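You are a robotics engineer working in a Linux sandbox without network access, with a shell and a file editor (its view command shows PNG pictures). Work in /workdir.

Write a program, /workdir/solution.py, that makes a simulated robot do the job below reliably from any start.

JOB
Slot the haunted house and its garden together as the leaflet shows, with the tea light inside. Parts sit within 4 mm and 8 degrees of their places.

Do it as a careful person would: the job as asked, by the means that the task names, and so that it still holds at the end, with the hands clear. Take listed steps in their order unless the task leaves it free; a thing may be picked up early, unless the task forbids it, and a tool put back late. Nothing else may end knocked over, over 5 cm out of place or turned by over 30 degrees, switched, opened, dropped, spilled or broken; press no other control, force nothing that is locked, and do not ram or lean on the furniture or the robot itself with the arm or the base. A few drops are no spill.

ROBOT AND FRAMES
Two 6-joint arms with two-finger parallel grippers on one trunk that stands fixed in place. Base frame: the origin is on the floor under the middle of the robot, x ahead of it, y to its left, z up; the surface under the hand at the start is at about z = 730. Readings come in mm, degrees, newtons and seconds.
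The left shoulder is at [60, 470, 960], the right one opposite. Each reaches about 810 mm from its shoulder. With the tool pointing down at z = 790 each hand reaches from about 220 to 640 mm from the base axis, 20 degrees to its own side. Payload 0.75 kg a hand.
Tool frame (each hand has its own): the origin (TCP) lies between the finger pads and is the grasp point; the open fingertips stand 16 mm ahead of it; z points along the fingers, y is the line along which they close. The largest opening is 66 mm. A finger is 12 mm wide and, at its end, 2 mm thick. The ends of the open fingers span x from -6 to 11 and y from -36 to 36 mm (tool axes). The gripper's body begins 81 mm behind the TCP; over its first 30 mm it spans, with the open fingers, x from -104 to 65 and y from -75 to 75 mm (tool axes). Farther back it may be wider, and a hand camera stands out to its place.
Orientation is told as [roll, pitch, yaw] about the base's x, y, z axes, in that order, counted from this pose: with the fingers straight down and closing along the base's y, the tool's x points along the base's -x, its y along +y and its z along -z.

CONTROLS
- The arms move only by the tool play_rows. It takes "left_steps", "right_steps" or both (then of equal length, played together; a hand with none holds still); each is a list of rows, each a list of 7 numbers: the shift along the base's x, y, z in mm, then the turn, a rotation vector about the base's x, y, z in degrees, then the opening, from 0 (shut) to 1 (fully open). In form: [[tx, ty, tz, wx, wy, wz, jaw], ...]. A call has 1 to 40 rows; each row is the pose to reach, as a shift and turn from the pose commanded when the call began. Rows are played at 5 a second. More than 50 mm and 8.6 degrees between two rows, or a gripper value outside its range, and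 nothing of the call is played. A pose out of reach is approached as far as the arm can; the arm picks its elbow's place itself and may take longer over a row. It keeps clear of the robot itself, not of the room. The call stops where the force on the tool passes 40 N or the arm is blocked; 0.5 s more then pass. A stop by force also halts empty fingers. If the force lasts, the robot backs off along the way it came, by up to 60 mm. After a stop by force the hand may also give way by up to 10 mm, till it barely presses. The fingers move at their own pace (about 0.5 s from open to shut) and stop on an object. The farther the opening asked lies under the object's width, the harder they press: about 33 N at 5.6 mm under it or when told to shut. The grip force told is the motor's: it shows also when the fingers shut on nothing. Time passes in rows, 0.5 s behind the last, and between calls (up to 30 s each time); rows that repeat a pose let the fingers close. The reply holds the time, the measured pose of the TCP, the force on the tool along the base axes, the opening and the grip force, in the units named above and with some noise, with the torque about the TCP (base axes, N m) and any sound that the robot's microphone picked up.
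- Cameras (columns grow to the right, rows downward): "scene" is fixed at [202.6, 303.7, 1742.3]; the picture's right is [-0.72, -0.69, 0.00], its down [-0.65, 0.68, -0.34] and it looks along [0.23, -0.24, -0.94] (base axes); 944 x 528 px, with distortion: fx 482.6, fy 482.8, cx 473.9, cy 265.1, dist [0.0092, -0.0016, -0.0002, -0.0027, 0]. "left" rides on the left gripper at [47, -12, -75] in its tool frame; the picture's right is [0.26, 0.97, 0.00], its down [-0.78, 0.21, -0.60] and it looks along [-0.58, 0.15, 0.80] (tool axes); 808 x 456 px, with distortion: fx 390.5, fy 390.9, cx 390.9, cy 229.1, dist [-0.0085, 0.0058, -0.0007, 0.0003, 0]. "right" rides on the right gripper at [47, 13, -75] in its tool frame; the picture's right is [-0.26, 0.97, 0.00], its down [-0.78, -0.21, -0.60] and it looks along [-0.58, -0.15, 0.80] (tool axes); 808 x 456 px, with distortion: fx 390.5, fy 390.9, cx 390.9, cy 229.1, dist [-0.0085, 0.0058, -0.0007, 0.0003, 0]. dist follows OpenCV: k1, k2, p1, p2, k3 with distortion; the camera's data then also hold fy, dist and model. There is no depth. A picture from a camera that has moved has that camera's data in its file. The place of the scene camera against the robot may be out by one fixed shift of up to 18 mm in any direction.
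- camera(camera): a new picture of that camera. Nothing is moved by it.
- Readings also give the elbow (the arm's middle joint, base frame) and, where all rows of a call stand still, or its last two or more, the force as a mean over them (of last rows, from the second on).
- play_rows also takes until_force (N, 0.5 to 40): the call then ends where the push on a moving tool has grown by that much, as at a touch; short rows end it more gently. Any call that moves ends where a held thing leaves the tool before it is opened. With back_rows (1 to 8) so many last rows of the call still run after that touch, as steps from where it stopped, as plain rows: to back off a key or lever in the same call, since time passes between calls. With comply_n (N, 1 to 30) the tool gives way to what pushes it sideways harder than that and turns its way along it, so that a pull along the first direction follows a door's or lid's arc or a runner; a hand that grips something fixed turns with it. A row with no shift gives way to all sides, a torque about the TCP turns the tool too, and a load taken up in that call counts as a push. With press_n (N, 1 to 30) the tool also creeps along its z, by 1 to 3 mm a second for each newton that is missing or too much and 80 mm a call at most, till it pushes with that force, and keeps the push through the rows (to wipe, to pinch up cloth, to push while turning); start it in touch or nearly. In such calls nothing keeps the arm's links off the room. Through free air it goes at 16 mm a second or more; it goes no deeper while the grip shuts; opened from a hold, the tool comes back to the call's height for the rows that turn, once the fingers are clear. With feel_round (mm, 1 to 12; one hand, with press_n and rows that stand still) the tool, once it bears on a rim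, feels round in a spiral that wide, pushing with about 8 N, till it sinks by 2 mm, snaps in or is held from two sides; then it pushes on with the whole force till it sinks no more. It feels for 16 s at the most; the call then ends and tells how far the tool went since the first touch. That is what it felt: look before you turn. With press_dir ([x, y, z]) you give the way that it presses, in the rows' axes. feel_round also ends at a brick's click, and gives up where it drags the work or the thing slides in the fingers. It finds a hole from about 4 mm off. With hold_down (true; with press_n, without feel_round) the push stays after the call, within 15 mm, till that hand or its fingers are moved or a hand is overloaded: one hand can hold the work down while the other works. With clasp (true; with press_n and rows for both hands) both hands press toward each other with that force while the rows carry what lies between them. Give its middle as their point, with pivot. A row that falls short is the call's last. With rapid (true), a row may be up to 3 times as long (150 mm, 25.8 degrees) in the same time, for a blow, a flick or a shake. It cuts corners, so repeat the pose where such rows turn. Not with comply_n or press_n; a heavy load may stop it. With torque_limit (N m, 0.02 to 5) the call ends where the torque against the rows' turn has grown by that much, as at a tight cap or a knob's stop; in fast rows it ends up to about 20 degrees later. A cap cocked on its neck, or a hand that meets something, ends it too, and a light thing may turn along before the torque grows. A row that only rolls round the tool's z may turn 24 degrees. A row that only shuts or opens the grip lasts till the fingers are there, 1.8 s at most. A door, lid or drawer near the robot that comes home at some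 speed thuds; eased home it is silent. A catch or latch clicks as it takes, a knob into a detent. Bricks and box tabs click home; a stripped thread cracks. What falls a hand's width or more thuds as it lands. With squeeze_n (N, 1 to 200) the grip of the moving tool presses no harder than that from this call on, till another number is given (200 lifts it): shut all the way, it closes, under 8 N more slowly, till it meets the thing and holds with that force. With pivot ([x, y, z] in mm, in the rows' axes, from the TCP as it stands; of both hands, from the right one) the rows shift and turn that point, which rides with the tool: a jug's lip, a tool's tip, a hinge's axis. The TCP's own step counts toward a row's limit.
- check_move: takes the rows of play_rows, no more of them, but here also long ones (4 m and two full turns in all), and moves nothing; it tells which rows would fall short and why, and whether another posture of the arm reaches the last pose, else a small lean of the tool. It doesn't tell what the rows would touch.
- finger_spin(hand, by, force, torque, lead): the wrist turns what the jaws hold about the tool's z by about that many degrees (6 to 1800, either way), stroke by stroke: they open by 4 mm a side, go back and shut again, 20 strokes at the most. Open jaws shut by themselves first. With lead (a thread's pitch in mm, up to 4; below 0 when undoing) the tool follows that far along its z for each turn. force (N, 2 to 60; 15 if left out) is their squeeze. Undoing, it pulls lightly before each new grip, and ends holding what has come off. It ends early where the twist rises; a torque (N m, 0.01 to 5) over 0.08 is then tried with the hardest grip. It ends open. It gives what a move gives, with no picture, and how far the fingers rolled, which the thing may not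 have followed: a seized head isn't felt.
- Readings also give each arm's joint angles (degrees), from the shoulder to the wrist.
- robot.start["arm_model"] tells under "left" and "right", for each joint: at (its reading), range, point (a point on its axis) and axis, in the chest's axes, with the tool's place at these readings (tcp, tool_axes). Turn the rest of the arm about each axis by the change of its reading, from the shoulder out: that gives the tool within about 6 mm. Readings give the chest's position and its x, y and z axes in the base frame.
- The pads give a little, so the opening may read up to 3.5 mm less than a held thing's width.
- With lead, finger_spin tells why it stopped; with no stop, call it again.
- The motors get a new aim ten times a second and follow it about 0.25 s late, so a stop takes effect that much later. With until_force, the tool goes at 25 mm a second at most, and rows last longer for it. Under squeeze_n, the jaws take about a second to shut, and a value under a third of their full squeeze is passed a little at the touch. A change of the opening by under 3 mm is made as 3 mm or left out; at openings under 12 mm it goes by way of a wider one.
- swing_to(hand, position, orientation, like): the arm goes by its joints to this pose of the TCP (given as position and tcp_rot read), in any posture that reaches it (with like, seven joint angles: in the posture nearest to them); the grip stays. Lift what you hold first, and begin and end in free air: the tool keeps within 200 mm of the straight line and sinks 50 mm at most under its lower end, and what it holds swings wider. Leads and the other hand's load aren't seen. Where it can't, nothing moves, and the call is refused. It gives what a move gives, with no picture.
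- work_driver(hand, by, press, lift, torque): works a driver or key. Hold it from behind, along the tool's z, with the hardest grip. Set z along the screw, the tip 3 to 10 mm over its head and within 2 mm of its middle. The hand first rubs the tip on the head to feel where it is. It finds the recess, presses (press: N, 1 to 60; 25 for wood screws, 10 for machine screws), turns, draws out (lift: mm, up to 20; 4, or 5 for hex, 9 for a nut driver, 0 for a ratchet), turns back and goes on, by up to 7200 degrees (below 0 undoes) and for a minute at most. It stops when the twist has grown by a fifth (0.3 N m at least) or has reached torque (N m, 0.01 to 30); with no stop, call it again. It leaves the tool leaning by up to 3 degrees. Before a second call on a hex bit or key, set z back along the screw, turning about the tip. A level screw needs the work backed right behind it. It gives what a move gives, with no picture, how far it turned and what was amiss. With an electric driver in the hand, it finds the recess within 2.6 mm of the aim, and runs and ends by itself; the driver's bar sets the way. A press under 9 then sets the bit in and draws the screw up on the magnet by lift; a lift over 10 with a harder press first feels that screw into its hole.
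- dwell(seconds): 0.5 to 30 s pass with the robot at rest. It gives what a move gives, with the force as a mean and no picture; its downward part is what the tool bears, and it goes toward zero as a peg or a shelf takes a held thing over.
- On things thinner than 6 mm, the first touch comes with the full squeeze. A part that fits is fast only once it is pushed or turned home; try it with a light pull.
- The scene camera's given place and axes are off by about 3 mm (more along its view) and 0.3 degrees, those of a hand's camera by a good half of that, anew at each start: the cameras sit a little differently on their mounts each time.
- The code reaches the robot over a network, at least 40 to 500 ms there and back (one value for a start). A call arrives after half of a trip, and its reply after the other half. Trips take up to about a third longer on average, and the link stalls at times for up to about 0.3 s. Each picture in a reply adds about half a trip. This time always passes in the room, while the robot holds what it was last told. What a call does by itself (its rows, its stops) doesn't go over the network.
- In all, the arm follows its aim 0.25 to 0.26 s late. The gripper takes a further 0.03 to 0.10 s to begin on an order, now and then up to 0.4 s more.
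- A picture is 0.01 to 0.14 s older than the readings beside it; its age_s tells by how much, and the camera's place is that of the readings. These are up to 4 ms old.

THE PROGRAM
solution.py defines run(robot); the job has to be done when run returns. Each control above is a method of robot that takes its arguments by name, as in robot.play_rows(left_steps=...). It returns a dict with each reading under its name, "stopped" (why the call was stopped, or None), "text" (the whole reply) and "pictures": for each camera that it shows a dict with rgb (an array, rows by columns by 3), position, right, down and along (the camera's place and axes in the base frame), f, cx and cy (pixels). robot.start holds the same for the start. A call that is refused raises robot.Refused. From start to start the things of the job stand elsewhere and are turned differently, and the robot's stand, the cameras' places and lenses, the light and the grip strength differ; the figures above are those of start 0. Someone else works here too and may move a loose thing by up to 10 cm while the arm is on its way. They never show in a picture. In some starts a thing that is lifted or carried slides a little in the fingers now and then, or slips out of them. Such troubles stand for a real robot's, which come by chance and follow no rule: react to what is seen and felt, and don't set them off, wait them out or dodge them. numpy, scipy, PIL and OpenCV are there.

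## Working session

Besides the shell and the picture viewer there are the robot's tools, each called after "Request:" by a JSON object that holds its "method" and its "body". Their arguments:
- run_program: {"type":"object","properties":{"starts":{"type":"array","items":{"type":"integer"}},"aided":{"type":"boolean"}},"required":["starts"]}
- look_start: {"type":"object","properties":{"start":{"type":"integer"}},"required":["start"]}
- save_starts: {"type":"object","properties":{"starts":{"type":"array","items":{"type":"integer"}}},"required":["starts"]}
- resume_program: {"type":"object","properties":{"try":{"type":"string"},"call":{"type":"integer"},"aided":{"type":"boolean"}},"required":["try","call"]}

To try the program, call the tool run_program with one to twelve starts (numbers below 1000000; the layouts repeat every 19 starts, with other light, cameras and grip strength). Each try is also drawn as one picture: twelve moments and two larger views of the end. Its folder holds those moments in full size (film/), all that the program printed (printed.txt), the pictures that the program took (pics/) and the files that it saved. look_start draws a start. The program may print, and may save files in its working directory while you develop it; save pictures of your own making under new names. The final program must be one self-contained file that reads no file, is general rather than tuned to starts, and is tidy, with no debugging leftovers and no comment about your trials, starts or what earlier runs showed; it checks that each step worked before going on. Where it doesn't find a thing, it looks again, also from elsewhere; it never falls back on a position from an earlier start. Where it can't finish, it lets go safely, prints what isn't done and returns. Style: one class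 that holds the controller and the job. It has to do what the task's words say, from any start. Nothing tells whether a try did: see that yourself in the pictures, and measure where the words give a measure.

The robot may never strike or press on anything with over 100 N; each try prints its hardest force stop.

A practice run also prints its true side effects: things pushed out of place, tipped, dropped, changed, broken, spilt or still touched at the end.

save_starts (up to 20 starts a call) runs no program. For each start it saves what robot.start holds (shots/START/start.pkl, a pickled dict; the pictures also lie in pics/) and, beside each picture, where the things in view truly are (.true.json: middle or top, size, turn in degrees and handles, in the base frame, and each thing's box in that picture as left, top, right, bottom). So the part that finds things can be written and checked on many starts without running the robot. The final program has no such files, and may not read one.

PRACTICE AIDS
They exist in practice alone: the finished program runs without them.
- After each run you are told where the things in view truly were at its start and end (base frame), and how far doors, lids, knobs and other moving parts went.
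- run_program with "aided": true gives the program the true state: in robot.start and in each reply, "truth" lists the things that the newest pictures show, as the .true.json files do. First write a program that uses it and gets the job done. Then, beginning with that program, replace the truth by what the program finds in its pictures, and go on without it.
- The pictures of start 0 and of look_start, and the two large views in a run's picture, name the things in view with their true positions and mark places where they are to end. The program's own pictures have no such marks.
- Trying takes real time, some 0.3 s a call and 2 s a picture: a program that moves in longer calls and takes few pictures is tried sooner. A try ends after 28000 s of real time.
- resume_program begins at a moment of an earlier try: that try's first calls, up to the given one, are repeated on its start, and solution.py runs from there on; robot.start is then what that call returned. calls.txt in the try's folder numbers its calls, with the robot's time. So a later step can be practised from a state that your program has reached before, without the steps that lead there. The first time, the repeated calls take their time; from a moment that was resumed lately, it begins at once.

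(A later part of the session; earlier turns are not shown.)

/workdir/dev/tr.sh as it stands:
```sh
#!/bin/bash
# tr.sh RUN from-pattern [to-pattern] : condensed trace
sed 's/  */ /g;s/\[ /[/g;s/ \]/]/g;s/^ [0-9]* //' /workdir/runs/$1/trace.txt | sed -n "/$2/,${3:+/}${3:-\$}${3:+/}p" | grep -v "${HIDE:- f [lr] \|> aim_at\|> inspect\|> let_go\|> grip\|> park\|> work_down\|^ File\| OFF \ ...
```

```bash
cd /workdir; W=200 dev/tr.sh 036_start154 "TASK 10" "TASK 11" | head -90; echo ------; W=200 dev/tr.sh 036_start158 "TASK 10" "TASK 11" | head -50
```

```text
c465 TASK 10 brown tree cpu 161
c465 > set_part brown tree
c465 > keep_track brown tree
c468 M188 ok [146] 402/0.89 | brown tree 220/0.87 [0.3 0.1 0.2 -0.8 0.3 -0.6] | rack 108/0.99 [0.7 1.2 -0.1 -0.2 -0.1 -0.2]
c468 > advance brown tree brown tree
c468 PLAN brown tree right straight 3.4 tcp [29. 0. 60.] dir [-0.34 0. -0.94]
c471 M189 ok [147] 210/0.83 | brown tree 65/0.71 [-0.1 0.5 0.5 0.2 -0.3 0.] | rack 48/1.00 [-0.6 -0.4 0.1 0.1 -0.3 0.2]
c473 > lift right rack
c475 M190 ok [148] 130/0.87 | rack 33/1.00 [0.3 -0.1 0.5 -0. -0.1 0.]
c475 > seat right brown tree
c482 M191 ok [149, 150] 747/0.90 | black tree 56/0.75 229/0.94 [0.7 0.2 -0.9 0.1 0. 0.2] | base 84/0.94 24/1.00 [0.9 0.3 -0.7 0.2 0.1 0.1]
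c482 M192 BAD [149, 150] 585/0.69 | black tree 27/0.26 105/0.43 [0. -0. 0. 0. -0. -0.] | base 76/0.96 24/1.00 [0. 0. 0. -0. -0. 0.]
c482 M193 ok [149, 150] 743/0.90 | black tree 56/0.75 225/0.92 [0.4 0.9 -0.6 4.4 0.1 -0.1] | base 83/0.94 24/1.00 [0.9 0.3 -0.8 0.3 0.1 0.1]
c482 M194 ok [149, 150] 743/0.90 | black tree 56/0.75 225/0.92 [0.4 0.9 -0.6 2.4 0.1 -0.1] | base 83/0.94 24/1.00 [0.9 0.3 -0.7 0.3 0.1 0.1]
c482 M195 ok [149, 150] 747/0.90 | black tree 56/0.75 227/0.93 [0.4 0.8 -0.6 0.4 0.1 -0.1] | base 84/0.94 24/1.00 [0.9 0.3 -0.7 0.2 0.1 0.1]
c482 M196 ok [149, 150] 668/0.79 | black tree 26/0.33 223/0.92 [-1.9 -1.4 2.4 -0.1 -0.9 -0.5] | base 82/0.80 24/1.00 [0.7 0.2 -0.3 0.1 -0.1 0.]
c482 M197 ok [149, 150] 604/0.71 | black tree 25/0.30 226/0.93 [1.3 -1.8 -1.5 -2.2 -0.4 0.] | base 85/0.80 15/0.60 [1. 0.3 -0.9 0.2 0.2 0.1]
c482 M198 BAD [149, 150] 511/0.60 | black tree 6/0.06 59/0.25 [0. 0. 0. 0. -0. 0.] | base 64/0.74 22/0.73 [0. 0. 0. -0. -0. 0.]
c482 M199 ok [149, 150] 988/0.90 | brown tree 52/0.87 184/0.88 [4.6 0. -2.8 -0.1 -4.1 -0.2] | black tree 56/0.75 227/0.93 [-0. -0. 0. -0. -0.1 0.] | base 86/0.95 24/1.00 [-0. -0. -0. 0. -0. -0.]
c483 at [1.2 -2.8 105.3 -0.1 -0.2 0.] aim [-0.2 -0.6 106. 0.1 0.1 -0.2]
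c484 at [0.8 -0.4 94.2 -0.1 0.2 -0.3] aim [-0.2 -0.6 94.3 0.1 0.1 -0.2]
c485 at [-0.3 0.7 83.9 0.1 0. -0.3] aim [-0.6 -0.6 83.2 0.1 0.1 -0.2]
c486 at [0.5 -1.9 73.1 -0.4 0.2 -0.3] aim [-0.6 -1.1 72.9 0.1 0.1 -0.2]
c487 at [-0.9 -0.1 62.7 -0. 0.1 -0.1] aim [-0.9 -0.6 62.1 0.1 0.1 -0.2]
c488 at [-0.4 -1.6 52.8 0.1 0.2 -0.1] aim [-0.8 -0.7 51.7 0.1 0.1 -0.2]
c489 at [-2.5 -0.2 46.7 -0.3 0.5 -0.2] aim [-0.7 -0.3 41.8 0.1 0.1 -0.2]
c490 at [-5. -1.2 46.7 -0.4 1.3 0.1] aim [0. -0.4 35.7 0.1 0.1 -0.2]
c493 M200 BAD [151, 152] 351/0.52 | black tree 10/0.07 42/0.24 [0. 0. -0. -0. 0. 0.] | base 61/0.95 21/1.00 [0. 0. 0. -0. -0. 0.]
c493 M201 ok [151, 152] 596/0.87 | black tree 155/0.90 133/0.81 [-0.7 0.5 0.2 0.9 -0.1 0.] | base 61/0.95 22/1.00 [-0.3 -0.1 -0.3 0. -0. 0.1]
c493 M202 ok [151, 152] 543/0.80 | black tree 99/0.58 139/0.82 [-0.9 0.5 0.6 -0.9 -0.2 -0.2] | base 62/0.97 22/1.00 [-0.3 -0.2 -0. -0.1 -0.1 0.1]
c493 M203 BAD [151, 152] 449/0.67 | black tree 23/0.15 120/0.70 [0. 0. 0. -0. 0. 0.] | base 62/0.94 22/1.00 [0. 0. 0. -0. -0. 0.]
c493 M204 BAD [151, 152] 332/0.49 | black tree 11/0.07 25/0.14 [0. 0. 0. -0. -0. 0.] | base 61/0.94 20/1.00 [0. 0. 0. -0. -0. 0.]
c493 M205 BAD [151, 152] 357/0.54 | black tree 9/0.07 27/0.15 [0. 0. 0. -0. 0. 0.] | base 64/0.96 24/0.96 [0. 0. 0. -0. -0. 0.]
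c493 M206 BAD [151, 152] 358/0.54 | black tree 17/0.15 32/0.18 [0. 0. 0. -0. 0. 0.] | base 56/0.79 22/0.96 [0. 0. 0. -0. -0. 0.]
c493 M207 BAD [151, 152] 328/0.52 | black tree 12/0.12 28/0.15 [0. 0. 0. -0. 0. 0.] | base 49/0.88 21/0.88 [0. 0. 0. -0. -0. 0.]
c493 M208 ok [151, 152] 765/0.88 | brown tree 34/0.94 135/0.92 [0.2 0.4 0.5 0.2 -0.1 -0.5] | base 60/0.95 22/1.00 [0.1 0.1 -0.2 0.1 0.1 -0.] | black tree 155/0.90 139/0.82 [-0.1 -0. -0.1 -0. 0. 0.]
c494 at [-10. -1.1 105.2 -0.1 -5.2 -0.1] aim [-10.1 -0.7 105.6 0.1 -5.2 -0.]
c495 at [-7.7 -0.7 93.2 -0.1 -5.5 -0.1] aim [-9. -0.7 93.8 0.1 -5.2 -0.]
c496 at [-7.2 -2. 81.6 -0. -5.2 0.2] aim [-8.4 -0.7 81.8 0.1 -5.2 -0.]
c497 at [-8.4 -0.4 71.5 0. -5. -0.3] aim [-7.6 -0.2 70.3 0.1 -5.2 -0.]
c498 at [-5.4 -0. 61.3 0.1 -5.3 -0.1] aim [-6.2 -0.3 60.2 0.1 -5.2 -0.]
c499 at [-5.4 -0.7 51.5 0.2 -5. -0.2] aim [-5.4 -0.5 50.1 0.1 -5.2 -0.]
c500 at [-7.9 -0.9 47.1 -0.4 -4.4 -0.2] aim [-4.4 -0.4 40.3 0.1 -5.2 -0.]
c501 at [-7.4 -0.8 47.4 -0.3 -3.5 -0.1] aim [-2.3 -0.2 36. 0.1 -4.6 -0.]
c504 M209 ok [153, 154] 586/0.86 | black tree 126/0.82 148/0.85 [0.4 -0.2 0.5 0.4 -0.6 -0.] | base 58/0.91 25/1.00 [0.1 -0.1 -0.1 0. -0.3 -0.]
c504 M210 ok [153, 154] 585/0.86 | black tree 124/0.82 148/0.85 [-0.1 0.2 0.9 1.2 -0.7 -0.1] | base 58/0.91 25/1.00 [0. -0.1 -0.1 0. -0.3 -0.]
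c504 M211 ok [153, 154] 554/0.84 | black tree 108/0.72 136/0.85 [-0.1 0.3 0.9 -0.7 -0.7 -0.1] | base 58/0.91 24/0.96 [0. -0.1 0.1 -0. -0.3 -0.]
c504 M212 ok [153, 154] 474/0.70 | black tree 17/0.15 134/0.68 [-2.4 0.9 2.6 0.5 -0.8 -1.2] | base 57/0.86 25/0.96 [-0.1 0. -0.1 -0.1 -0.4 -0.1]
c504 M213 BAD [153, 154] 376/0.56 | black tree 37/0.33 38/0.19 [0. 0. 0. -0. -0. -0.] | base 47/0.71 24/1.00 [0. -0. 0. 0. 0. -0.]
c504 M214 BAD [153, 154] 341/0.51 | black tree 13/0.13 26/0.12 [0. 0. 0. 0. 0. -0.] | base 42/0.76 23/1.00 [0. -0. 0. 0. 0. -0.]
c504 M215 BAD [153, 154] 347/0.54 | black tree 9/0.09 36/0.18 [0. 0. 0. 0. -0. -0.] | base 41/0.77 23/0.96 [0. -0. 0. 0. 0. -0.]
c504 M216 BAD [153, 154] 336/0.53 | black tree 3/0.04 40/0.18 [0. 0. 0. -0. 0. 0.] | base 41/0.77 23/0.92 [0. -0. 0. 0. 0. -0.]
c504 M217 ok [153, 154] 772/0.87 | brown tree 49/0.86 131/0.94 [0. 0.5 0.2 0.3 -0. -0.6] | black tree 126/0.82 150/0.83 [0.1 0. 0. 0. -0.1 -0.] | base 58/0.91 25/1.00 [0. 0. -0.1 -0. 0. -0.]
c505 at [-8.7 -1.5 106. -0.1 -4.7 -0.4] aim [-9.3 -0.5 105.6 0.2 -4.8 -0.]
c506 at [-8.3 -0.3 95.5 0.2 -4.8 -0.2] aim [-8.3 -0.5 94.6 0.2 -4.8 -0.]
c507 at [-7.4 -0.8 83.9 0. -4.7 0.] aim [-7.5 -0.5 84.2 0.2 -4.8 -0.]
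c508 at [-5.3 -0.9 71.9 0.1 -4.8 -0.1] aim [-6.6 -0.3 72.6 0.2 -4.8 -0.]
c509 at [-5.6 0. 61.3 0.1 -4.8 -0.2] aim [-6. -0.1 60.7 0.2 -4.8 -0.]
c510 at [-4.4 -0.3 50.5 0.1 -4.7 0.] aim [-5. -0.2 50.1 0.2 -4.8 -0.]
c511 at [-9.3 -0.5 47. -0. -3.5 -0.] aim [-4.1 -0.2 39.4 0.2 -4.6 -0.]
c514 M218 ok [155, 156] 594/0.86 | black tree 128/0.82 156/0.85 [-0.1 0. 0.2 -0. 0.3 0.] | base 59/0.94 25/1.00 [-0.1 -0. 0.4 -0. 0.1 0.]
c514 M219 ok [155, 156] 595/0.87 | black tree 127/0.82 157/0.86 [-0.4 0.4 0.9 1.2 -0.1 -0.] | base 59/0.94 25/1.00 [-0.1 -0. 0.4 0. -0. 0.]
c514 M220 ok [155, 156] 503/0.76 | black tree 42/0.30 141/0.87 [0.1 0.9 0.2 0.4 0. -1.5] | base 59/0.97 25/0.96 [-0.1 0.1 -0. 0. 0.1 -0.1]
c514 M221 ok [155, 156] 476/0.71 | black tree 18/0.16 140/0.71 [-2.2 0.8 2.1 0.3 -0.5 -1.2] | base 59/0.92 25/0.96 [-0.3 0.2 -0.1 -0. -0.2 -0.1]
c514 M222 BAD [155, 156] 393/0.58 | black tree 38/0.33 46/0.23 [0. -0. -0. 0. -0. 0.] | base 48/0.73 25/1.00 [0. 0. 0. 0. -0. 0.]
c514 M223 BAD [155, 156] 348/0.53 | black tree 11/0.11 31/0.15 [0. 0. 0. -0. 0. -0.] | base 45/0.78 24/0.96 [0. 0. 0. 0. -0. 0.]
c514 M224 BAD [155, 156] 353/0.54 | black tree 8/0.09 41/0.20 [0. -0. 0. -0. 0. 0.] | base 44/0.77 24/0.92 [0. 0. 0. 0. -0. 0.]
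c514 M225 BAD [155, 156] 362/0.57 | black tree 5/0.08 51/0.24 [0. 0. 0. -0. -0. -0.] | base 48/0.75 23/0.96 [0. 0. 0. 0. -0. 0.]
c514 M226 ok [155, 156] 777/0.88 | brown tree 48/0.84 134/0.97 [-0. 0.3 0. 0.1 -0. -0.6] | black tree 125/0.81 158/0.86 [-0.1 0. -0.1 -0. 0.1 -0.] | base 59/0.94 26/1.00 [0.1 0. -0.1 0.1 0.1 0.]
c515 at [-8.6 -0.9 103. -0.1 -4.9 -0.1] aim [-9.5 -0.7 105.6 0.1 -4.9 -0.1]
c516 at [-11.8 -3.6 100.8 -0.3 -3.8 0.1] aim [-8.3 -0.7 91.6 0.1 -4.9 -0.1]
c519 M227 ok [157, 158] 707/0.88 | black tree 81/0.76 215/0.92 [-0. 0. -0.4 0.2 0.1 -0.] | base 90/0.93 25/0.96 [-0. -0. -0.1 0. 0.1 -0.]
c519 M228 ok [157, 158] 708/0.88 | black tree 81/0.76 213/0.91 [-0.5 0.4 0.4 1.3 -0. -0.1] | base 91/0.93 25/0.96 [-0.1 -0. -0. 0. 0. -0.]
c519 M229 ok [157, 158] 713/0.88 | black tree 82/0.77 212/0.91 [-0.5 0.4 0.4 -0.7 -0.1 -0.] | base 91/0.93 25/0.96 [-0.1 -0. 0.1 -0.1 0. -0.]
c519 M230 ok [157, 158] 646/0.80 | black tree 19/0.20 210/0.89 [-1. 0. 1.5 -1.3 -0.9 -0.5] | base 90/0.94 26/1.00 [-0.2 -0. 0.2 -0.1 -0. -0.]
c519 M231 BAD [157, 158] 477/0.60 | black tree 27/0.28 51/0.21 [0. -0. 0. -0. 0. -0.] | base 73/0.77 25/1.00 [-0. 0. 0. -0. 0. -0.]
c519 M232 BAD [157, 158] 451/0.58 | black tree 9/0.11 53/0.22 [0. 0. 0. 0. -0. -0.] | base 68/0.72 23/0.96 [-0. 0. 0. -0. 0. -0.]
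c519 M233 BAD [157, 158] 465/0.59 | black tree 9/0.11 64/0.27 [0. -0. 0. 0. -0. 0.] | base 68/0.71 24/0.92 [-0. 0. 0. -0. 0. -0.]
c519 M234 BAD [157, 158] 463/0.59 | black tree 7/0.09 66/0.28 [0. 0. 0. -0. -0. 0.] | base 68/0.69 24/0.96 [-0. 0. 0. -0. 0. -0.]
c519 M235 ok [157, 158] 944/0.88 | brown tree 50/0.83 185/0.89 [-0.4 0.1 -0.6 -0. 0.2 -0.2] | black tree 80/0.71 214/0.92 [-0.2 0. -0.1 -0. 0. -0.1] | base 91/0.93 25/0.96 [0. 0. -0.3 0.1 0.1 0.]
c520 at [-8.1 -1.1 104.4 0. -4.8 -0.3] aim [-9.3 -0.9 105.6 0.1 -4.8 -0.1]
c521 at [-8.3 -0.8 92.9 -0.1 -4.6 -0.2] aim [-8.3 -0.8 93.1 0.1 -4.8 -0.1]
c522 at [-6.2 -1. 81.4 0.1 -5. -0.1] aim [-7.3 -0.8 81.6 0.1 -4.8 -0.1]
c523 at [-5.9 -1.1 69.6 -0. -5. 0.1] aim [-6.7 -0.7 70.2 0.1 -4.8 -0.1]
c524 at [-5.4 -1.1 59.7 -0.1 -4.9 -0.1] aim [-5.9 -0.6 58.4 0.1 -4.8 -0.1]
c525 at [-4.6 -0.6 48.6 -0. -4.9 -0.] aim [-5.1 -0.4 48.5 0.1 -4.8 -0.1]
c526 at [-8.6 -1.6 46.8 -0.2 -3.3 -0.] aim [-3.8 -0.4 37.5 0.1 -4.4 -0.1]
c529 M236 ok [159, 160] 484/0.71 | black tree 21/0.14 151/0.84 [0.2 0.4 1.6 -0.4 -1.3 -1.4] | base 59/0.94 26/1.00 [-0. 0. 0.4 -0.1 -0.1 0.1]
c529 M237 ok [159, 160] 481/0.71 | black tree 19/0.13 152/0.85 [-0.4 0.6 2.2 0.4 -1.3 -1.] | base 59/0.94 26/1.00 [-0.1 -0. 0.6 -0.1 -0.2 0.1]
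c529 M238 BAD [159, 160] 398/0.57 | black tree 12/0.08 68/0.37 [-0. -0. 0. -0. 0. -0.] | base 61/0.92 26/0.96 [0. 0. 0. 0. 0. 0.]
------
c419 TASK 10 brown tree cpu 125
c419 > set_part brown tree
c419 > keep_track brown tree
c422 M142 ok [124] 331/0.92 | brown tree 231/0.90 [-0.1 0.5 -0.2 -2.3 0.4 -0.] | rack 100/0.99 [0.1 1. -0.6 0. -0. 0.2]
c422 > advance brown tree brown tree
c422 PLAN brown tree right straight 3.3 tcp [29. 0. 60.] dir [-0.34 0. -0.94]
c425 M143 ok [125] 204/0.80 | brown tree 67/0.73 [0.3 0.1 1.2 0.1 -0.3 -0.] | rack 52/1.00 [0.1 0.8 0.8 -0.2 -0.1 -0.1]
c427 > lift right rack
c429 M144 ok [126] 140/0.85 | rack 37/1.00 [0.4 -1.9 0.1 -0.1 -0.1 0.2]
c429 > seat right brown tree
c436 M145 ok [127, 128] 726/0.87 | black tree 60/0.72 190/0.94 [0.3 0. -0.4 0. 0.1 -0.2] | base 91/0.94 0/0.00 [0.6 0.5 -0.3 0.2 0. -0.1]
c436 M146 BAD [127, 128] 533/0.61 | black tree 5/0.04 61/0.29 [0. 0. 0. -0. -0. 0.] | base 85/0.87 0/0.00 [-0. 0. 0. 0. 0. -0.]
c436 M147 BAD [127, 128] 496/0.59 | black tree 5/0.05 25/0.13 [0. 0. 0. -0. -0. 0.] | base 84/0.95 0/0.00 [-0. 0. 0. 0. 0. -0.]
c436 M148 BAD [127, 128] 534/0.63 | black tree 6/0.06 60/0.30 [0. -0. 0. -0. -0. 0.] | base 84/0.95 0/0.00 [-0. 0. 0. 0. 0. -0.]
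c436 M149 ok [127, 128] 694/0.82 | black tree 21/0.26 196/0.96 [1.1 2.4 -0.8 2.8 0.3 0.1] | base 91/0.88 0/0.00 [0.6 0.5 -0.4 0.2 0. -0.1]
c436 M150 ok [127, 128] 723/0.87 | black tree 58/0.70 190/0.94 [0.3 0.7 -0.2 0.9 -0.1 0.1] | base 92/0.94 0/0.00 [0.6 0.5 -0.2 0.2 -0. -0.1]
c436 M151 ok [127, 128] 720/0.87 | black tree 59/0.71 190/0.94 [0.3 0.8 -0.2 -1.1 -0.1 0.1] | base 86/0.93 0/0.00 [0.5 0.5 -0.2 0.2 -0. -0.1]
c436 M152 ok [127, 128] 709/0.85 | black tree 60/0.74 192/0.95 [0.5 1. -0.5 -2.9 -0. -0.1] | base 84/0.95 0/0.00 [0.6 0.5 -0.2 0.1 -0. -0.1]
c436 M153 ok [127, 128] 945/0.86 | brown tree 54/0.86 163/0.82 [0.1 -0.1 -1.2 0. -0.1 0.2] | black tree 59/0.71 190/0.94 [0. -0. 0.1 -0. 0. -0.] | base 93/0.94 0/0.00 [-0. -0. 0. 0. -0. -0.]
c437 at [6.1 -0.1 104.6 0.3 2.6 -0.1] aim [4.7 -0.4 105.9 0.1 2.7 0.1]
c438 at [4.5 -0.6 94.4 -0.1 2.8 0.] aim [4.1 -0.4 93.5 0.1 2.7 0.1]
c439 at [4. -0.4 82.9 0.1 2.7 0.2] aim [3.5 -0.2 83.3 0.1 2.7 0.1]
c440 at [3. -0.3 72.3 0.1 2.9 0.3] aim [2.8 -0.2 71.9 0.1 2.7 0.1]
c441 at [3.3 -0.4 60.8 -0. 2.7 0.2] aim [2.4 -0.2 61.2 0.1 2.7 0.1]
c442 at [2.2 0.7 49. 0.3 2.6 0.1] aim [1.6 -0.1 49.8 0.1 2.7 0.1]
c443 at [-4.6 -1.2 47.6 -0.3 3.6 0.2] aim [0.8 -0.4 38. 0.1 2.6 0.1]
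c446 M154 BAD [129, 130] 340/0.55 | black tree 11/0.11 24/0.15 [0. -0. 0. -0. 0. 0.] | base 58/0.89 0/0.00 [0. 0. 0. -0. 0. 0.]
c446 M155 BAD [129, 130] 418/0.67 | black tree 19/0.12 101/0.87 [0. 0. 0. 0. 0. 0.] | base 59/0.92 0/0.00 [0. 0. 0. -0. 0. 0.]
c446 M156 ok [129, 130] 552/0.87 | black tree 132/0.89 119/0.84 [-0.5 0.1 1.1 1.3 -0.4 0.] | base 59/0.92 0/0.00 [-0.1 -0.1 0.4 -0. -0.2 0.1]
c446 M157 ok [129, 130] 553/0.88 | black tree 132/0.89 120/0.85 [-0.6 0.2 1.1 -0.7 -0.3 0.] | base 58/0.92 0/0.00 [-0.1 -0.1 0.5 -0.2 -0.2 0.1]
c446 M158 ok [129, 130] 445/0.70 | black tree 22/0.16 114/0.78 [-1.6 0.9 0.8 0.3 -1. -1.5] | base 58/0.89 0/0.00 [-0.2 0.1 0.3 -0.2 -0.4 -0.1]
c446 M159 BAD [129, 130] 336/0.55 | black tree 12/0.09 15/0.12 [0. 0. 0. 0. 0. 0.] | base 58/0.92 0/0.00 [0. 0. 0. -0. 0. 0.]
c446 M160 BAD [129, 130] 343/0.56 | black tree 26/0.24 20/0.13 [0. 0. 0. 0. 0. -0.] | base 46/0.73 0/0.00 [0. 0. 0. -0. 0. 0.]
c446 M161 BAD [129, 130] 344/0.57 | black tree 11/0.10 35/0.22 [0. 0. -0. 0. 0. 0.] | base 44/0.83 0/0.00 [0. 0. 0. -0. 0. 0.]
c446 M162 ok [129, 130] 727/0.90 | brown tree 48/0.87 126/0.94 [0.2 0.3 0.5 0.3 -0.2 -0.] | base 59/0.92 0/0.00 [0. 0. -0. -0. 0. -0.] | black tree 127/0.89 121/0.83 [-0.1 0. -0.1 -0. 0.1 0.]
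c446 > wiggle right brown tree
c447 at [-3.5 -0.3 47.5 -0.1 -2.3 0.] aim [-2.2 -0.5 44.4 0. -2.6 0.]
c448 at [-8. -0.9 46.7 -0.3 -1.1 0.1] aim [-1.7 -0.4 36.5 0. -2.3 0.]
c451 M163 BAD [131, 132] 336/0.52 | black tree 12/0.09 17/0.11 [0. 0. 0. 0. -0. 0.] | base 55/0.90 0/0.00 [-0. 0. 0. -0. 0. -0.]
c451 M164 ok [131, 132] 446/0.73 | black tree 31/0.24 100/0.85 [0.8 1.1 -0.1 0.2 -0.5 -2.] | base 56/0.93 0/0.00 [-0.1 0.4 -0.5 -0. -0.2 -0.1]
c451 M165 ok [131, 132] 442/0.68 | black tree 15/0.11 114/0.80 [-1.6 1.1 1. -0. -1.1 -0.9] | base 55/0.90 0/0.00 [-0.2 0.3 -0. -0. -0.3 0.]
c451 M166 BAD [131, 132] 353/0.55 | black tree 12/0.11 22/0.14 [0. 0. 0. -0. 0. 0.] | base 57/0.85 0/0.00 [-0. 0. 0. -0. 0. -0.]
c451 M167 BAD [131, 132] 344/0.54 | black tree 16/0.15 25/0.16 [0. 0. 0. -0. 0. -0.] | base 49/0.75 0/0.00 [-0. 0. 0. -0. 0. -0.]
c451 M168 BAD [131, 132] 350/0.56 | black tree 12/0.11 35/0.22 [0. 0. 0. 0. 0. -0.] | base 43/0.83 0/0.00 [-0. 0. 0. -0. 0. -0.]
c451 M169 BAD [131, 132] 337/0.49 | black tree 6/0.04 28/0.16 [0. 0. 0. 0. -0. 0.] | base 41/0.82 0/0.00 [-0. 0. 0. -0. 0. -0.]
c451 M170 BAD [131, 132] 338/0.51 | black tree 6/0.05 34/0.18 [0. -0. 0. 0. -0. 0.] | base 44/0.73 0/0.00 [-0. 0. 0. -0. 0. -0.]
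c451 M171 ok [131, 132] 639/0.79 | brown tree 48/0.91 128/0.91 [0. 0.6 -0.2 0.6 0. -0.1] | black tree 43/0.33 115/0.80 [-1.3 -0. 0.5 -1. 0.1 1.4] | base 56/0.92 0/0.00 [0. -0.2 0.4 -0. -0. 0.1]
c452 at [-11.7 -0.3 105.4 0. -6.1 -0.8] aim [-11.9 -0.7 105.4 0.2 -6. -0.6]
c453 at [-10.1 -0.6 94. 0.3 -6. -0.5] aim [-10.7 -0.7 93.9 0.2 -6. -0.6]
c454 at [-9.7 -1.2 82.3 0.1 -5.8 -0.6] aim [-9.7 -0.7 82.5 0.2 -6. -0.6]
```

```bash
cd /workdir; ls runs/036_start162/pics | sed -n 170,200p; ls runs/036_start162/snap | tail -20; cat dev/ov.py | head -30
```

```text
298_left.png
299_right.json
299_right.png
303_left.json
303_left.png
304_right.json
304_right.png
308_left.json
308_left.png
309_right.json
309_right.png
313_left.json
313_left.png
314_right.json
314_right.png
326_left.json
326_left.png
327_right.json
327_right.png
331_right.json
331_right.png
334_left.json
334_left.png
337_left.json
337_left.png
345_left.json
345_left.png
346_right.json
346_right.png
351_left.json
351_left.png
r13_c917.pkl
seek_c589.pkl
seek_c662.pkl
seek_c728.pkl
seek_c796.pkl
seek_c862.pkl
t00_c67.pkl
t01_c139.pkl
t02_c181.pkl
t03_c206.pkl
t04_c239.pkl
t05_c285.pkl
t06_c309.pkl
t07_c340.pkl
t08_c377.pkl
t09_c422.pkl
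t10_c466.pkl
t11_c500.pkl
t12_c528.pkl
t13_c554.pkl
import sys;sys.path.insert(0,'/workdir/dev')
import cv2;from mont import mont
run,cols,scale=sys.argv[1],int(sys.argv[2]),float(sys.argv[3]);ims=[]
for n in sys.argv[4:]:
    im=cv2.imread(f'/workdir/runs/{run}/ov/%03d.jpg'%int(n))
    for k in range(0,im.shape[1],808):
        p=im[:,k:k+808].copy();cv2.putText(p,n,(5,30),0,1,(0,255,255),2);ims.append(p)
mont(ims,'/workdir/pics/g.png',cols,scale)
```

```bash
cd /workdir; diff src_035/h_job.py src/h_job.py; diff src_035/e_space.py src/e_space.py; W=170 dev/tr.sh 036_start154 "TASK 10" "TASK 11" | grep -v " M[0-9]" | awk '{print}' | sed -n 1,200p | grep -E "^c[0-9]+ (>|!|PLAN|ODD)|4[5-9]\.[0-9] " | head -90
```

```text
4,7c4,7
<         """Sees how far the set roof has slid along its ridge, with what is on it, or how far the
<         set black tree leans in its slot."""
<         if rides_on(thing, self.named("roof")):
<             thing = self.named("roof")
---
>         """Sees how far the set roof has slid along its ridge, with what is on it, or how far a
>         set card that is to be crossed leans in its slot."""
>         if thing.parent and thing.parent.name == "roof":
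>             thing = thing.parent
98c98,99
<             self.find_drift(views, self.named(task.guide or task.on))
---
>             for name in task.crosses or [task.on]:
>                 self.find_drift(views, self.named(name))
165a167
>         self.misses.append(world(part) @ hold)
191c193
<         self.tries.clear()
---
>         self.tries, self.misses = collections.Counter(), []
311c313
<         the lean of its guide."""
---
>         the lean of the cards that it crosses."""
313,315c315,319
<         if task.guide:
<             mouth = self.like_turn(part, world(self.named(task.guide)) @ turn(Z, 90))
<             lean = np.clip(step_of(inverse(goal) @ mouth), -GUIDE_PLAY, GUIDE_PLAY)
---
>         for name in task.crosses:
>             other = self.named(name)
>             drift = world(other) @ inverse(self.like_turn(other, self.goal_of(TASK_OF[name])))
>             lean += step_of(inverse(goal) @ drift @ goal) / len(task.crosses)
>         lean = moved(np.clip(lean, -GUIDE_PLAY, GUIDE_PLAY))
317c321
<         return (between(np.eye(4), moved(lean), np.clip(rises / 40, 0, 1))
---
>         return (between(np.eye(4), lean, np.clip(2.5 * rises / task.depth, 0, 1))
393c397
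<             if swivel > 20 and not self.has_entered(part, task):
---
>             if swivel > 20 and not self.has_entered(part, task) or swivel > 12 and rise > 15:
268,272c268,273
< def new_task(name, on, place, depth, guide=None, slides=False, hug=0 * Z):
<     """A part, what it is set on, its place there, and how far it goes into that place. It may be
<     guided there by a part that it crosses, be free to slide along the roof's ridge, or hug an
<     edge that leads it into its slit."""
<     return Record(name=name, on=on, place=place, depth=depth, guide=guide, slides=slides, hug=hug,
---
> def new_task(name, on, place, depth, crosses=(), slides=False, hug=0 * Z):
>     """A part, what it is set on, its place there, and how far it goes into that place. It may
>     cross cards that are free to lean (a single one is its guide), be free to slide along the
>     roof's ridge, or hug an edge that leads it into its slit."""
>     return Record(name=name, on=on, place=place, depth=depth, crosses=crosses, slides=slides,
>                   hug=hug, guide=crosses[0] if len(crosses) == 1 else None,
280c281
<     new_task("side wall", "base", at(-57, 38, 0, 90), 62, hug=2 * X),
---
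>     new_task("side wall", "base", at(-57, 38, 0, 90), 62, ("window wall", "door wall"), hug=2 * X),
287c288
<     new_task("brown tree", "base", at(98, 52, 0, 90), 102, guide="black tree"),
---
>     new_task("brown tree", "base", at(98, 52, 0, 90), 102, ("black tree",)),
297c298,299
< DRIFTS = {"roof": (0, 5, 0, 0, 0, 0), "black tree": (0, 0, 0, 2, 0, 0)}
---
> DRIFTS = {"roof": (0, 5, 0, 0, 0, 0),
>           **{name: (0, 0, 0, 2, 0, 0) for task in LEAFLET for name in task.crosses}}
c465 > set_part brown tree
c465 > keep_track brown tree
c468 > advance brown tree brown tree
c468 PLAN brown tree right straight 3.4 tcp [29. 0. 60.] dir [-0.34 0. -0.94]
c473 > lift right rack
c475 > seat right brown tree
c489 at [-2.5 -0.2 46.7 -0.3 0.5 -0.2] aim [-0.7 -0.3 41.8 0.1 0.1 -0.2]
c490 at [-5. -1.2 46.7 -0.4 1.3 0.1] aim [0. -0.4 35.7 0.1 0.1 -0.2]
c500 at [-7.9 -0.9 47.1 -0.4 -4.4 -0.2] aim [-4.4 -0.4 40.3 0.1 -5.2 -0.]
c501 at [-7.4 -0.8 47.4 -0.3 -3.5 -0.1] aim [-2.3 -0.2 36. 0.1 -4.6 -0.]
c525 at [-4.6 -0.6 48.6 -0. -4.9 -0.] aim [-5.1 -0.4 48.5 0.1 -4.8 -0.1]
c526 at [-8.6 -1.6 46.8 -0.2 -3.3 -0.] aim [-3.8 -0.4 37.5 0.1 -4.4 -0.1]
c535 at [-5.7 -0.5 49.5 0.2 -5.2 -0.8] aim [-5.7 -0.4 48.8 0.2 -5.2 -1.]
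c546 at [-7.5 -0.5 47.2 -0.2 -4.4 0.] aim [-4. 0.2 40.9 0.2 -5. 0.]
c547 at [-8.1 -0.1 47.5 -0.4 -3.2 -0.1] aim [-2. 0.2 36.1 0.2 -4.5 0.]
c550 ! seat the brown tree doesn't go home
c550 > recover brown tree
c554 > find_in_hand right
c556 > keep_track black tree
c559 > advance brown tree brown tree
c559 PLAN brown tree right straight 3.4 tcp [31. 1. 60.] dir [-0.39 -0.01 -0.92]
c559 > seat right brown tree
c573 at [-6.8 -0.5 46.9 -0.2 -4.1 -0.2] aim [-4.7 -0.4 41.8 0.2 -4.5 -0.2]
c574 at [-9. -1.3 46.6 -0.3 -3. -0.2] aim [-2.8 -0.3 35.8 0.2 -3.9 -0.2]
c583 at [-6.5 -0.6 50.5 0.1 -5.7 -0.2] aim [-6.1 -0.8 48.6 0.2 -6. 0.]
c584 at [-8.3 -0.6 46.9 0.1 -5.2 -0.3] aim [-4.7 -0.7 39.3 0.2 -5.8 0.]
c594 at [-7.8 -1.5 47.1 -0. -3.9 0.] aim [-3.8 -0.7 39.9 0.2 -4.7 -0.1]
c604 at [-4.2 0.6 46.5 0.3 -4.5 -0.3] aim [-3.7 0. 44.9 0.2 -4.6 -0.]
c605 at [-5.7 -0.2 46.1 -0. -3.3 -0.4] aim [-2.5 -0.3 35.4 0.2 -4. -0.]
c608 > wiggle right brown tree
c609 at [-7.2 -0.1 47.2 0.1 -4.1 -0.3] aim [-3.9 -0.2 42.1 0.2 -4.8 -0.1]
c610 at [-10.1 -0.7 46.9 -0.2 -3.1 -0.4] aim [-3. -0.2 36.1 0.2 -4.2 -0.1]
c620 at [-7.9 0. 47.3 0. -4.1 -0.3] aim [-4.1 -1. 40.7 0.2 -5. -0.1]
c621 at [-9.1 -0.5 46.8 -0.1 -3.1 -0.1] aim [-1.9 -1.1 36.2 0.2 -4.4 -0.1]
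c631 at [-8.2 -1.3 46.9 -0.2 -3.7 -0.2] aim [-3.8 -0.2 39.5 0.2 -4.5 -0.1]
c634 ! seat the brown tree doesn't go home
c634 > recover brown tree
c638 > find_in_hand right
c640 > keep_track black tree
c643 > advance brown tree brown tree
c643 PLAN brown tree right straight 12.9 tcp [32. 1. 59.] dir [-0.43 -0.02 -0.9]
c643 > seat right brown tree
c655 at [-3.9 1.7 47. 0.2 -4.6 -0.8] aim [-4.1 -0.7 46.8 0.2 -4.5 -0.2]
c656 at [-9.4 -1.1 46.3 -0.1 -2.7 -0.3] aim [-2.9 -1.4 35.9 0.2 -4. -0.2]
c666 at [-5.6 1. 47.5 0.3 -4.5 -0.2] aim [-4.1 -0.5 44.5 0.2 -4.8 -0.1]
c667 at [-9.3 -0.5 47.2 -0.2 -2.9 -0.4] aim [-2.6 -0.8 36.4 0.2 -4.3 -0.]
c676 at [-5.1 -0.9 50.7 -0. -5.3 -0.3] aim [-5. -1.2 49.6 0.1 -5.3 -0.1]
c677 at [-7.9 -1.1 47.4 0.1 -4.4 -0.1] aim [-4. -1.1 39.5 0.1 -5.2 -0.1]
c687 at [-7.6 -1. 47.3 0.2 -5.4 -0.1] aim [-5.2 -1.2 40.5 0.2 -6. 0.1]
c688 at [-8.1 -0.7 47.1 0. -4.2 -0.2] aim [-3.3 -1. 36.2 0.2 -5.3 0.1]
c698 at [-7.3 -1. 47.1 0.3 -5. -0.1] aim [-4.4 -1. 40.4 0.2 -5.7 0.]
c699 at [-7.5 -0.6 46.9 -0. -3.9 -0.] aim [-2.5 -0.8 36. 0.1 -5. 0.]
c709 at [-8.3 -1. 47.2 -0.2 -5. -0.1] aim [-5.1 -0.8 40.8 0. -5.8 0.1]
c710 at [-7.5 -1.2 47.3 -0.3 -4.2 -0.] aim [-2.9 -0.6 36. 0. -5.1 0.1]
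c720 at [-6.2 -0.6 47.5 -0.2 -3.9 -0.1] aim [-4.1 -1.3 41.8 0.1 -4.6 -0.]
c721 at [-8.2 -1.1 47.1 -0.3 -2.8 -0.2] aim [-2.4 -1.2 36.4 0.1 -4.1 -0.]
c724 ! seat the brown tree doesn't go home
c724 > recover brown tree
c728 > find_in_hand right
c730 > keep_track black tree
c733 > advance brown tree brown tree
c733 PLAN brown tree right handover 13.7 tcp [31. 2. 59.] dir [-0.43 -0.01 -0.9]
c733 > hand_over right
c735 > find_in_hand right
c746 > advance brown tree brown tree
c746 PLAN brown tree left handover 8.5 tcp [-8. 0. 44.] dir [0.5 -0. 0.87]
c746 > hand_over left
c748 > find_in_hand left
c759 > advance brown tree brown tree
c759 PLAN brown tree right straight 0.3 tcp [25. 0. 62.] dir [-0.42 -0. -0.91]
c759 > seat right brown tree
c781 > wiggle right brown tree
```

```bash
cd /workdir; python3 dev/ov.py 036_start162 3 0.62 222 226 231 232 241 242
```

```text
(no output)
```

View /workdir/pics/g.png

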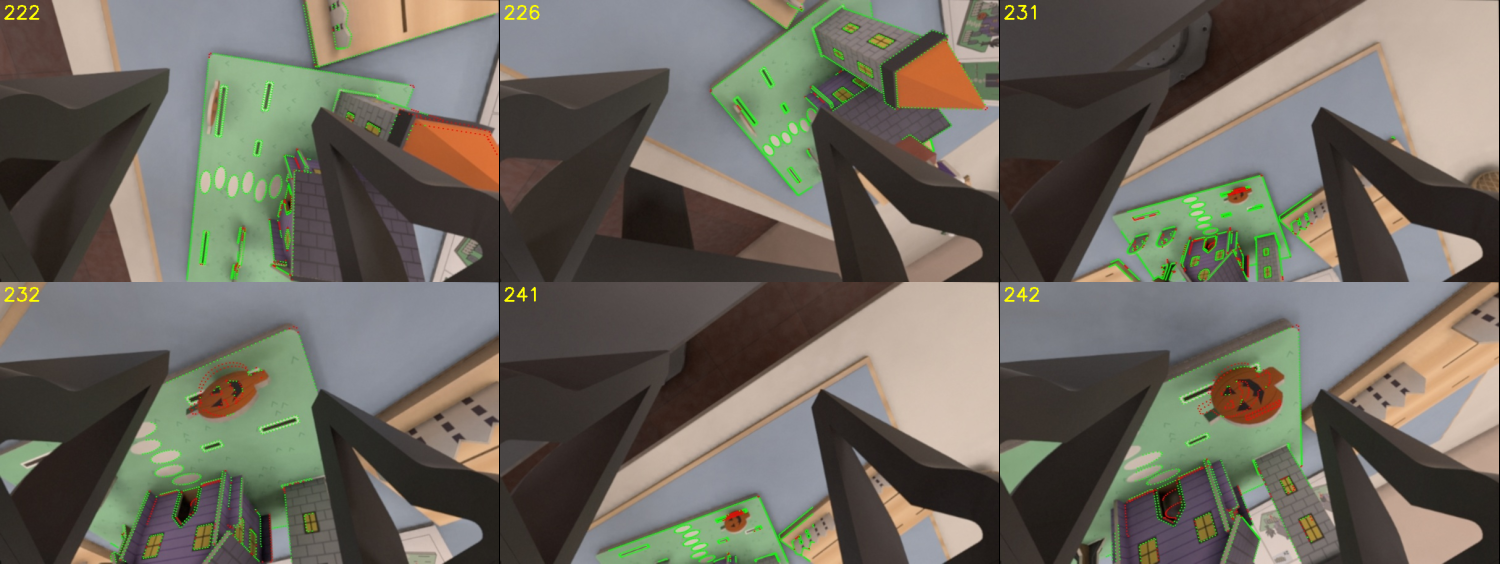

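```bash
cd /workdir; grep -n "def resting" -A32 src/e_space.py; grep -n "def new_kind" -A25 src/e_space.py; grep -n "def card_kind" -A25 src/e_space.py; grep -n "def spot" -A40 src/f_job.py; grep -n "def sightings" -A50 src/d_vision.py
```

```text
178:def resting(model, tilt, key):
179-    """How a thing rests on a level top after a tilt, and the colour that gives it away there."""
180-    pose = moved((0, 0, 0, *tilt))
181-    pivot = carry(pose, key.point if key else model.middle)
182-    return shift(-np.r_[pivot[:2], carry(pose, model.cloud)[:, 2].min()]) @ pose, key
183-
184-
185-def new_kind(model, turns, styles=(), toe=None, key=None, falls=()):
186-    """What things of one kind share: they look alike after each of so many turns about their z,
187-    are held in those styles, the usual one first, have a foot with that toe to go into a hole,
188-    and may lie tilted in those ways after a fall."""
189-    return Record(shape=model, turns=turn(Z, np.arange(turns) * 360 / turns), styles=styles,
190-                  toe=toe, key=key, rests=[resting(model, 0 * Z, key)],
191-                  falls=[resting(model, tilt, key) for tilt in falls])
192-
193-
194-def part_kind(model, turns, styles, *traits, **more):
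195-    """A kind, without the grasps in which the open gripper would touch the part itself."""
196-    for way in styles:
197-        gaps = gaps_between(gripper(way.opening), way.grasps, [frame("part", shape=model)], 8)
198-        free = gaps > (min(2, (way.opening - way.width) / 2 - 1.5) if way.pinch else 5)
199-        way.grasps, way.costs = way.grasps[free], way.costs[free]
200-    return new_kind(model, turns, [way for way in styles if len(way.grasps)], *traits, **more)
201-
202-
203-def card_kind(model):
204-    key = key_colour(model.colour, model.middle[2], model.radius / 2, 0.2)
205-    found = part_kind(model, 2, [by_faces(model), *by_edges(model)], toe_of(model), key, [90 * X])
206-    found.rests = []
207-    return found
208-
209-
210-def kinds():
185:def new_kind(model, turns, styles=(), toe=None, key=None, falls=()):
186-    """What things of one kind share: they look alike after each of so many turns about their z,
187-    are held in those styles, the usual one first, have a foot with that toe to go into a hole,
188-    and may lie tilted in those ways after a fall."""
189-    return Record(shape=model, turns=turn(Z, np.arange(turns) * 360 / turns), styles=styles,
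190-                  toe=toe, key=key, rests=[resting(model, 0 * Z, key)],
191-                  falls=[resting(model, tilt, key) for tilt in falls])
192-
193-
194-def part_kind(model, turns, styles, *traits, **more):
195-    """A kind, without the grasps in which the open gripper would touch the part itself."""
196-    for way in styles:
197-        gaps = gaps_between(gripper(way.opening), way.grasps, [frame("part", shape=model)], 8)
198-        free = gaps > (min(2, (way.opening - way.width) / 2 - 1.5) if way.pinch else 5)
199-        way.grasps, way.costs = way.grasps[free], way.costs[free]
200-    return new_kind(model, turns, [way for way in styles if len(way.grasps)], *traits, **more)
201-
202-
203-def card_kind(model):
204-    key = key_colour(model.colour, model.middle[2], model.radius / 2, 0.2)
205-    found = part_kind(model, 2, [by_faces(model), *by_edges(model)], toe_of(model), key, [90 * X])
206-    found.rests = []
207-    return found
208-
209-
210-def kinds():
203:def card_kind(model):
204-    key = key_colour(model.colour, model.middle[2], model.radius / 2, 0.2)
205-    found = part_kind(model, 2, [by_faces(model), *by_edges(model)], toe_of(model), key, [90 * X])
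206-    found.rests = []
207-    return found
208-
209-
210-def kinds():
211-    def stacked(width, heights, bite, yaws=(0,), cost=0, rising_cost=0, **more):
212-        grasps = grasps_at([(0, 0, z) for z in heights], yaws, bite)
213-        costs = cost + rising_cost * (np.array(heights) - heights[0])
214-        return [new_style(width, grasps, np.repeat(costs, len(grasps) // len(heights)), **more)]
215-
216-    leans = np.arange(-40, 41, 5)
217-    rims = np.vstack([grasps_at([(-142.25, 50, -1.5)], (90, 270), 3.5, leans),
218-                      grasps_at([(-116, 84.25, -1.5)], (0, 180), 3.5, leans)])
219-    found = {
220-        **{name: card_kind(model) for name, model in cards().items()},
221-        "tea light": part_kind(tea_light(), 24, stacked(36, (12, 14), 5, rising_cost=0.35),
222-                               (12.7, 12.7, 0), falls=[90 * Y]),
223-        "roof": part_kind(roof(), 2, stacked(20, range(66, 83, 4), 8, (0, 90), rising_cost=0.15),
224-                          key=key_colour(BRICK, 78, 8, 0.5), falls=[90 * X, 118 * Y]),
225-        "tower": part_kind(tower(), 4, stacked(36, range(20, 105, 12), 9), (18, 18, 0)),
226-        "cap": part_kind(cap(), 4, stacked(43.2, (6, 8), 6, squeeze=15)
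227-                         + stacked(27, [32], 2, cost=5, squeeze=8, weak=True), (13, 13, -9),
228-                         key_colour(ORANGE, 25, 12, 0.4), [52 * Y, 113 * Y]),
516:    def spot(self, thing, view, rests, ground):
517-        """How surely a view shows a thing in one of some rests, on a top of that height."""
518-        tiles, best = self.bench_tiles(ground), (0.52, None)
519-        for pose, key in rests:
520-            span = 360 / len(thing.kind.turns) if pose[2, 2] > 0.99 else 360
521-            if thing.name == "leaflet":
522-                tiles, span = tiles[tiles[:, 0] > self.base.local[0, 3] + 100], 16
523-            rating = self.recognise(thing, [view], tiles, self.yaws(thing, span, pose), key)
524-            best = max(best, (rating, thing.local), key=by_figure)
525-        if best[1] is None:
526-            return 0
527-        rating, thing.local = best
528-        return rating
529-
530-    def board_under(self, thing):
531-        spot = np.r_[middle_of(thing)[:2], self.mat + SLAB / 2]
532-        return next((board for board in self.slabs() if outside_by(board, spot[None]) < 0), None)
533-
534-    def stands_free(self, thing):
535-        """Whether a thing lies clear of the boards, rather than in one of them."""
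536-        low = carry(thing.local, thing.shape.cloud)
537-        low = low[low[:, 2] < low[:, 2].min() + 2] * (1, 1, 0) + (self.mat + SLAB / 2) * Z
538-        return all((outside_by(board, low) < -4).mean() < 0.3 for board in self.slabs())
539-
540-    def admit(self, thing, rating):
541-        """Adds a sighted thing to the known ones, unless a closer look speaks against it. Gives
542-        the pictures that it took of a rack."""
543-        thing.home = thing.local
544-        self.things.append(thing)
545-        if thing.name not in BOARDS and rating < 0.8 and not self.inspect(thing):
546-            self.things.remove(thing)
547-        return self.read_rack(thing) if thing.name == "rack" else []
548-
549-    def survey(self):
550-        """Looks over the bench till every thing is found, and a second time if need be."""
551-        for again in (False, True):
552-            for first in self.survey_views(self.base.local[:3, 3] - SLAB * Z):
553-                views = [first]
554-                for view in views:
555-                    for thing in map(self.new_thing, reversed(self.missing())):
556-                        rests = thing.kind.rests + thing.kind.falls * again
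298:def sightings(view, thing, things, tiles, attitudes, key):
299-    """The likeliest pose of a thing on each tile and in each attitude, with its score."""
300-    view, model, found = without_robot(view), thing.shape, []
301-    pitch, stride = max(3.0, model.radius / 25), 1 + len(model.points) // 250
302-    shifts = grid(*[np.arange(-TILE / 2, TILE / 2 + 1, pitch)] * 2, [0])
303-    places = np.asarray(tiles)[:, None] + shifts
304-    middles = places + carry(attitudes[0], model.middle)
305-    vacancies = in_frame(view, pixels(view, middles), -model.radius / 2)
306-    if key:
307-        vacancies[vacancies] = shows_key(view, shift(places[vacancies]) @ attitudes[0], key)
308-    for other in things:
309-        least = 0 if other.name in BOARDS else 3
310-        vacancies[vacancies] = outside_by(other, middles[vacancies]) > least
311-    for own, vacant in zip(places, vacancies):
312-        centre = own[vacant].mean(0) if vacant.any() else None
313-        for attitude in attitudes if vacant.any() else ():
314-            thing.local = shift(centre) @ attitude
315-            edges = expected_edges(view, thing, things + [thing], stride)
316-            if len(edges.spots) * stride > 20:
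317-                gap = 0.5 + 0.7 * pitch * view.lens[0, 0] / length(centre - view.local[:3, 3])
318-                kept = own[vacant]
319-                for count, most in ((14, 50), (70, 1))[len(kept) < 70:]:
320-                    some = evenly(len(edges.spots), count)
321-                    spots = pixels(view, carry(attitude, edges.points[some]) + kept[:, None])
322-                    scores = edge_scores(view, spots, edges.across[some], edges.tones[some], gap)
323-                    kept = kept[np.argsort(-scores)[:most]]
324-                score = scores.max() * np.sqrt(edges.weight.sum())
325-                found.append((score, shift(kept[0]) @ attitude))
326-    return sorted(found, key=by_figure, reverse=True)
327-
328-
```

```bash
cd /workdir; python3 dev/ov.py 036_start154 2 0.9 208 217 
```

```text
(no output)
```

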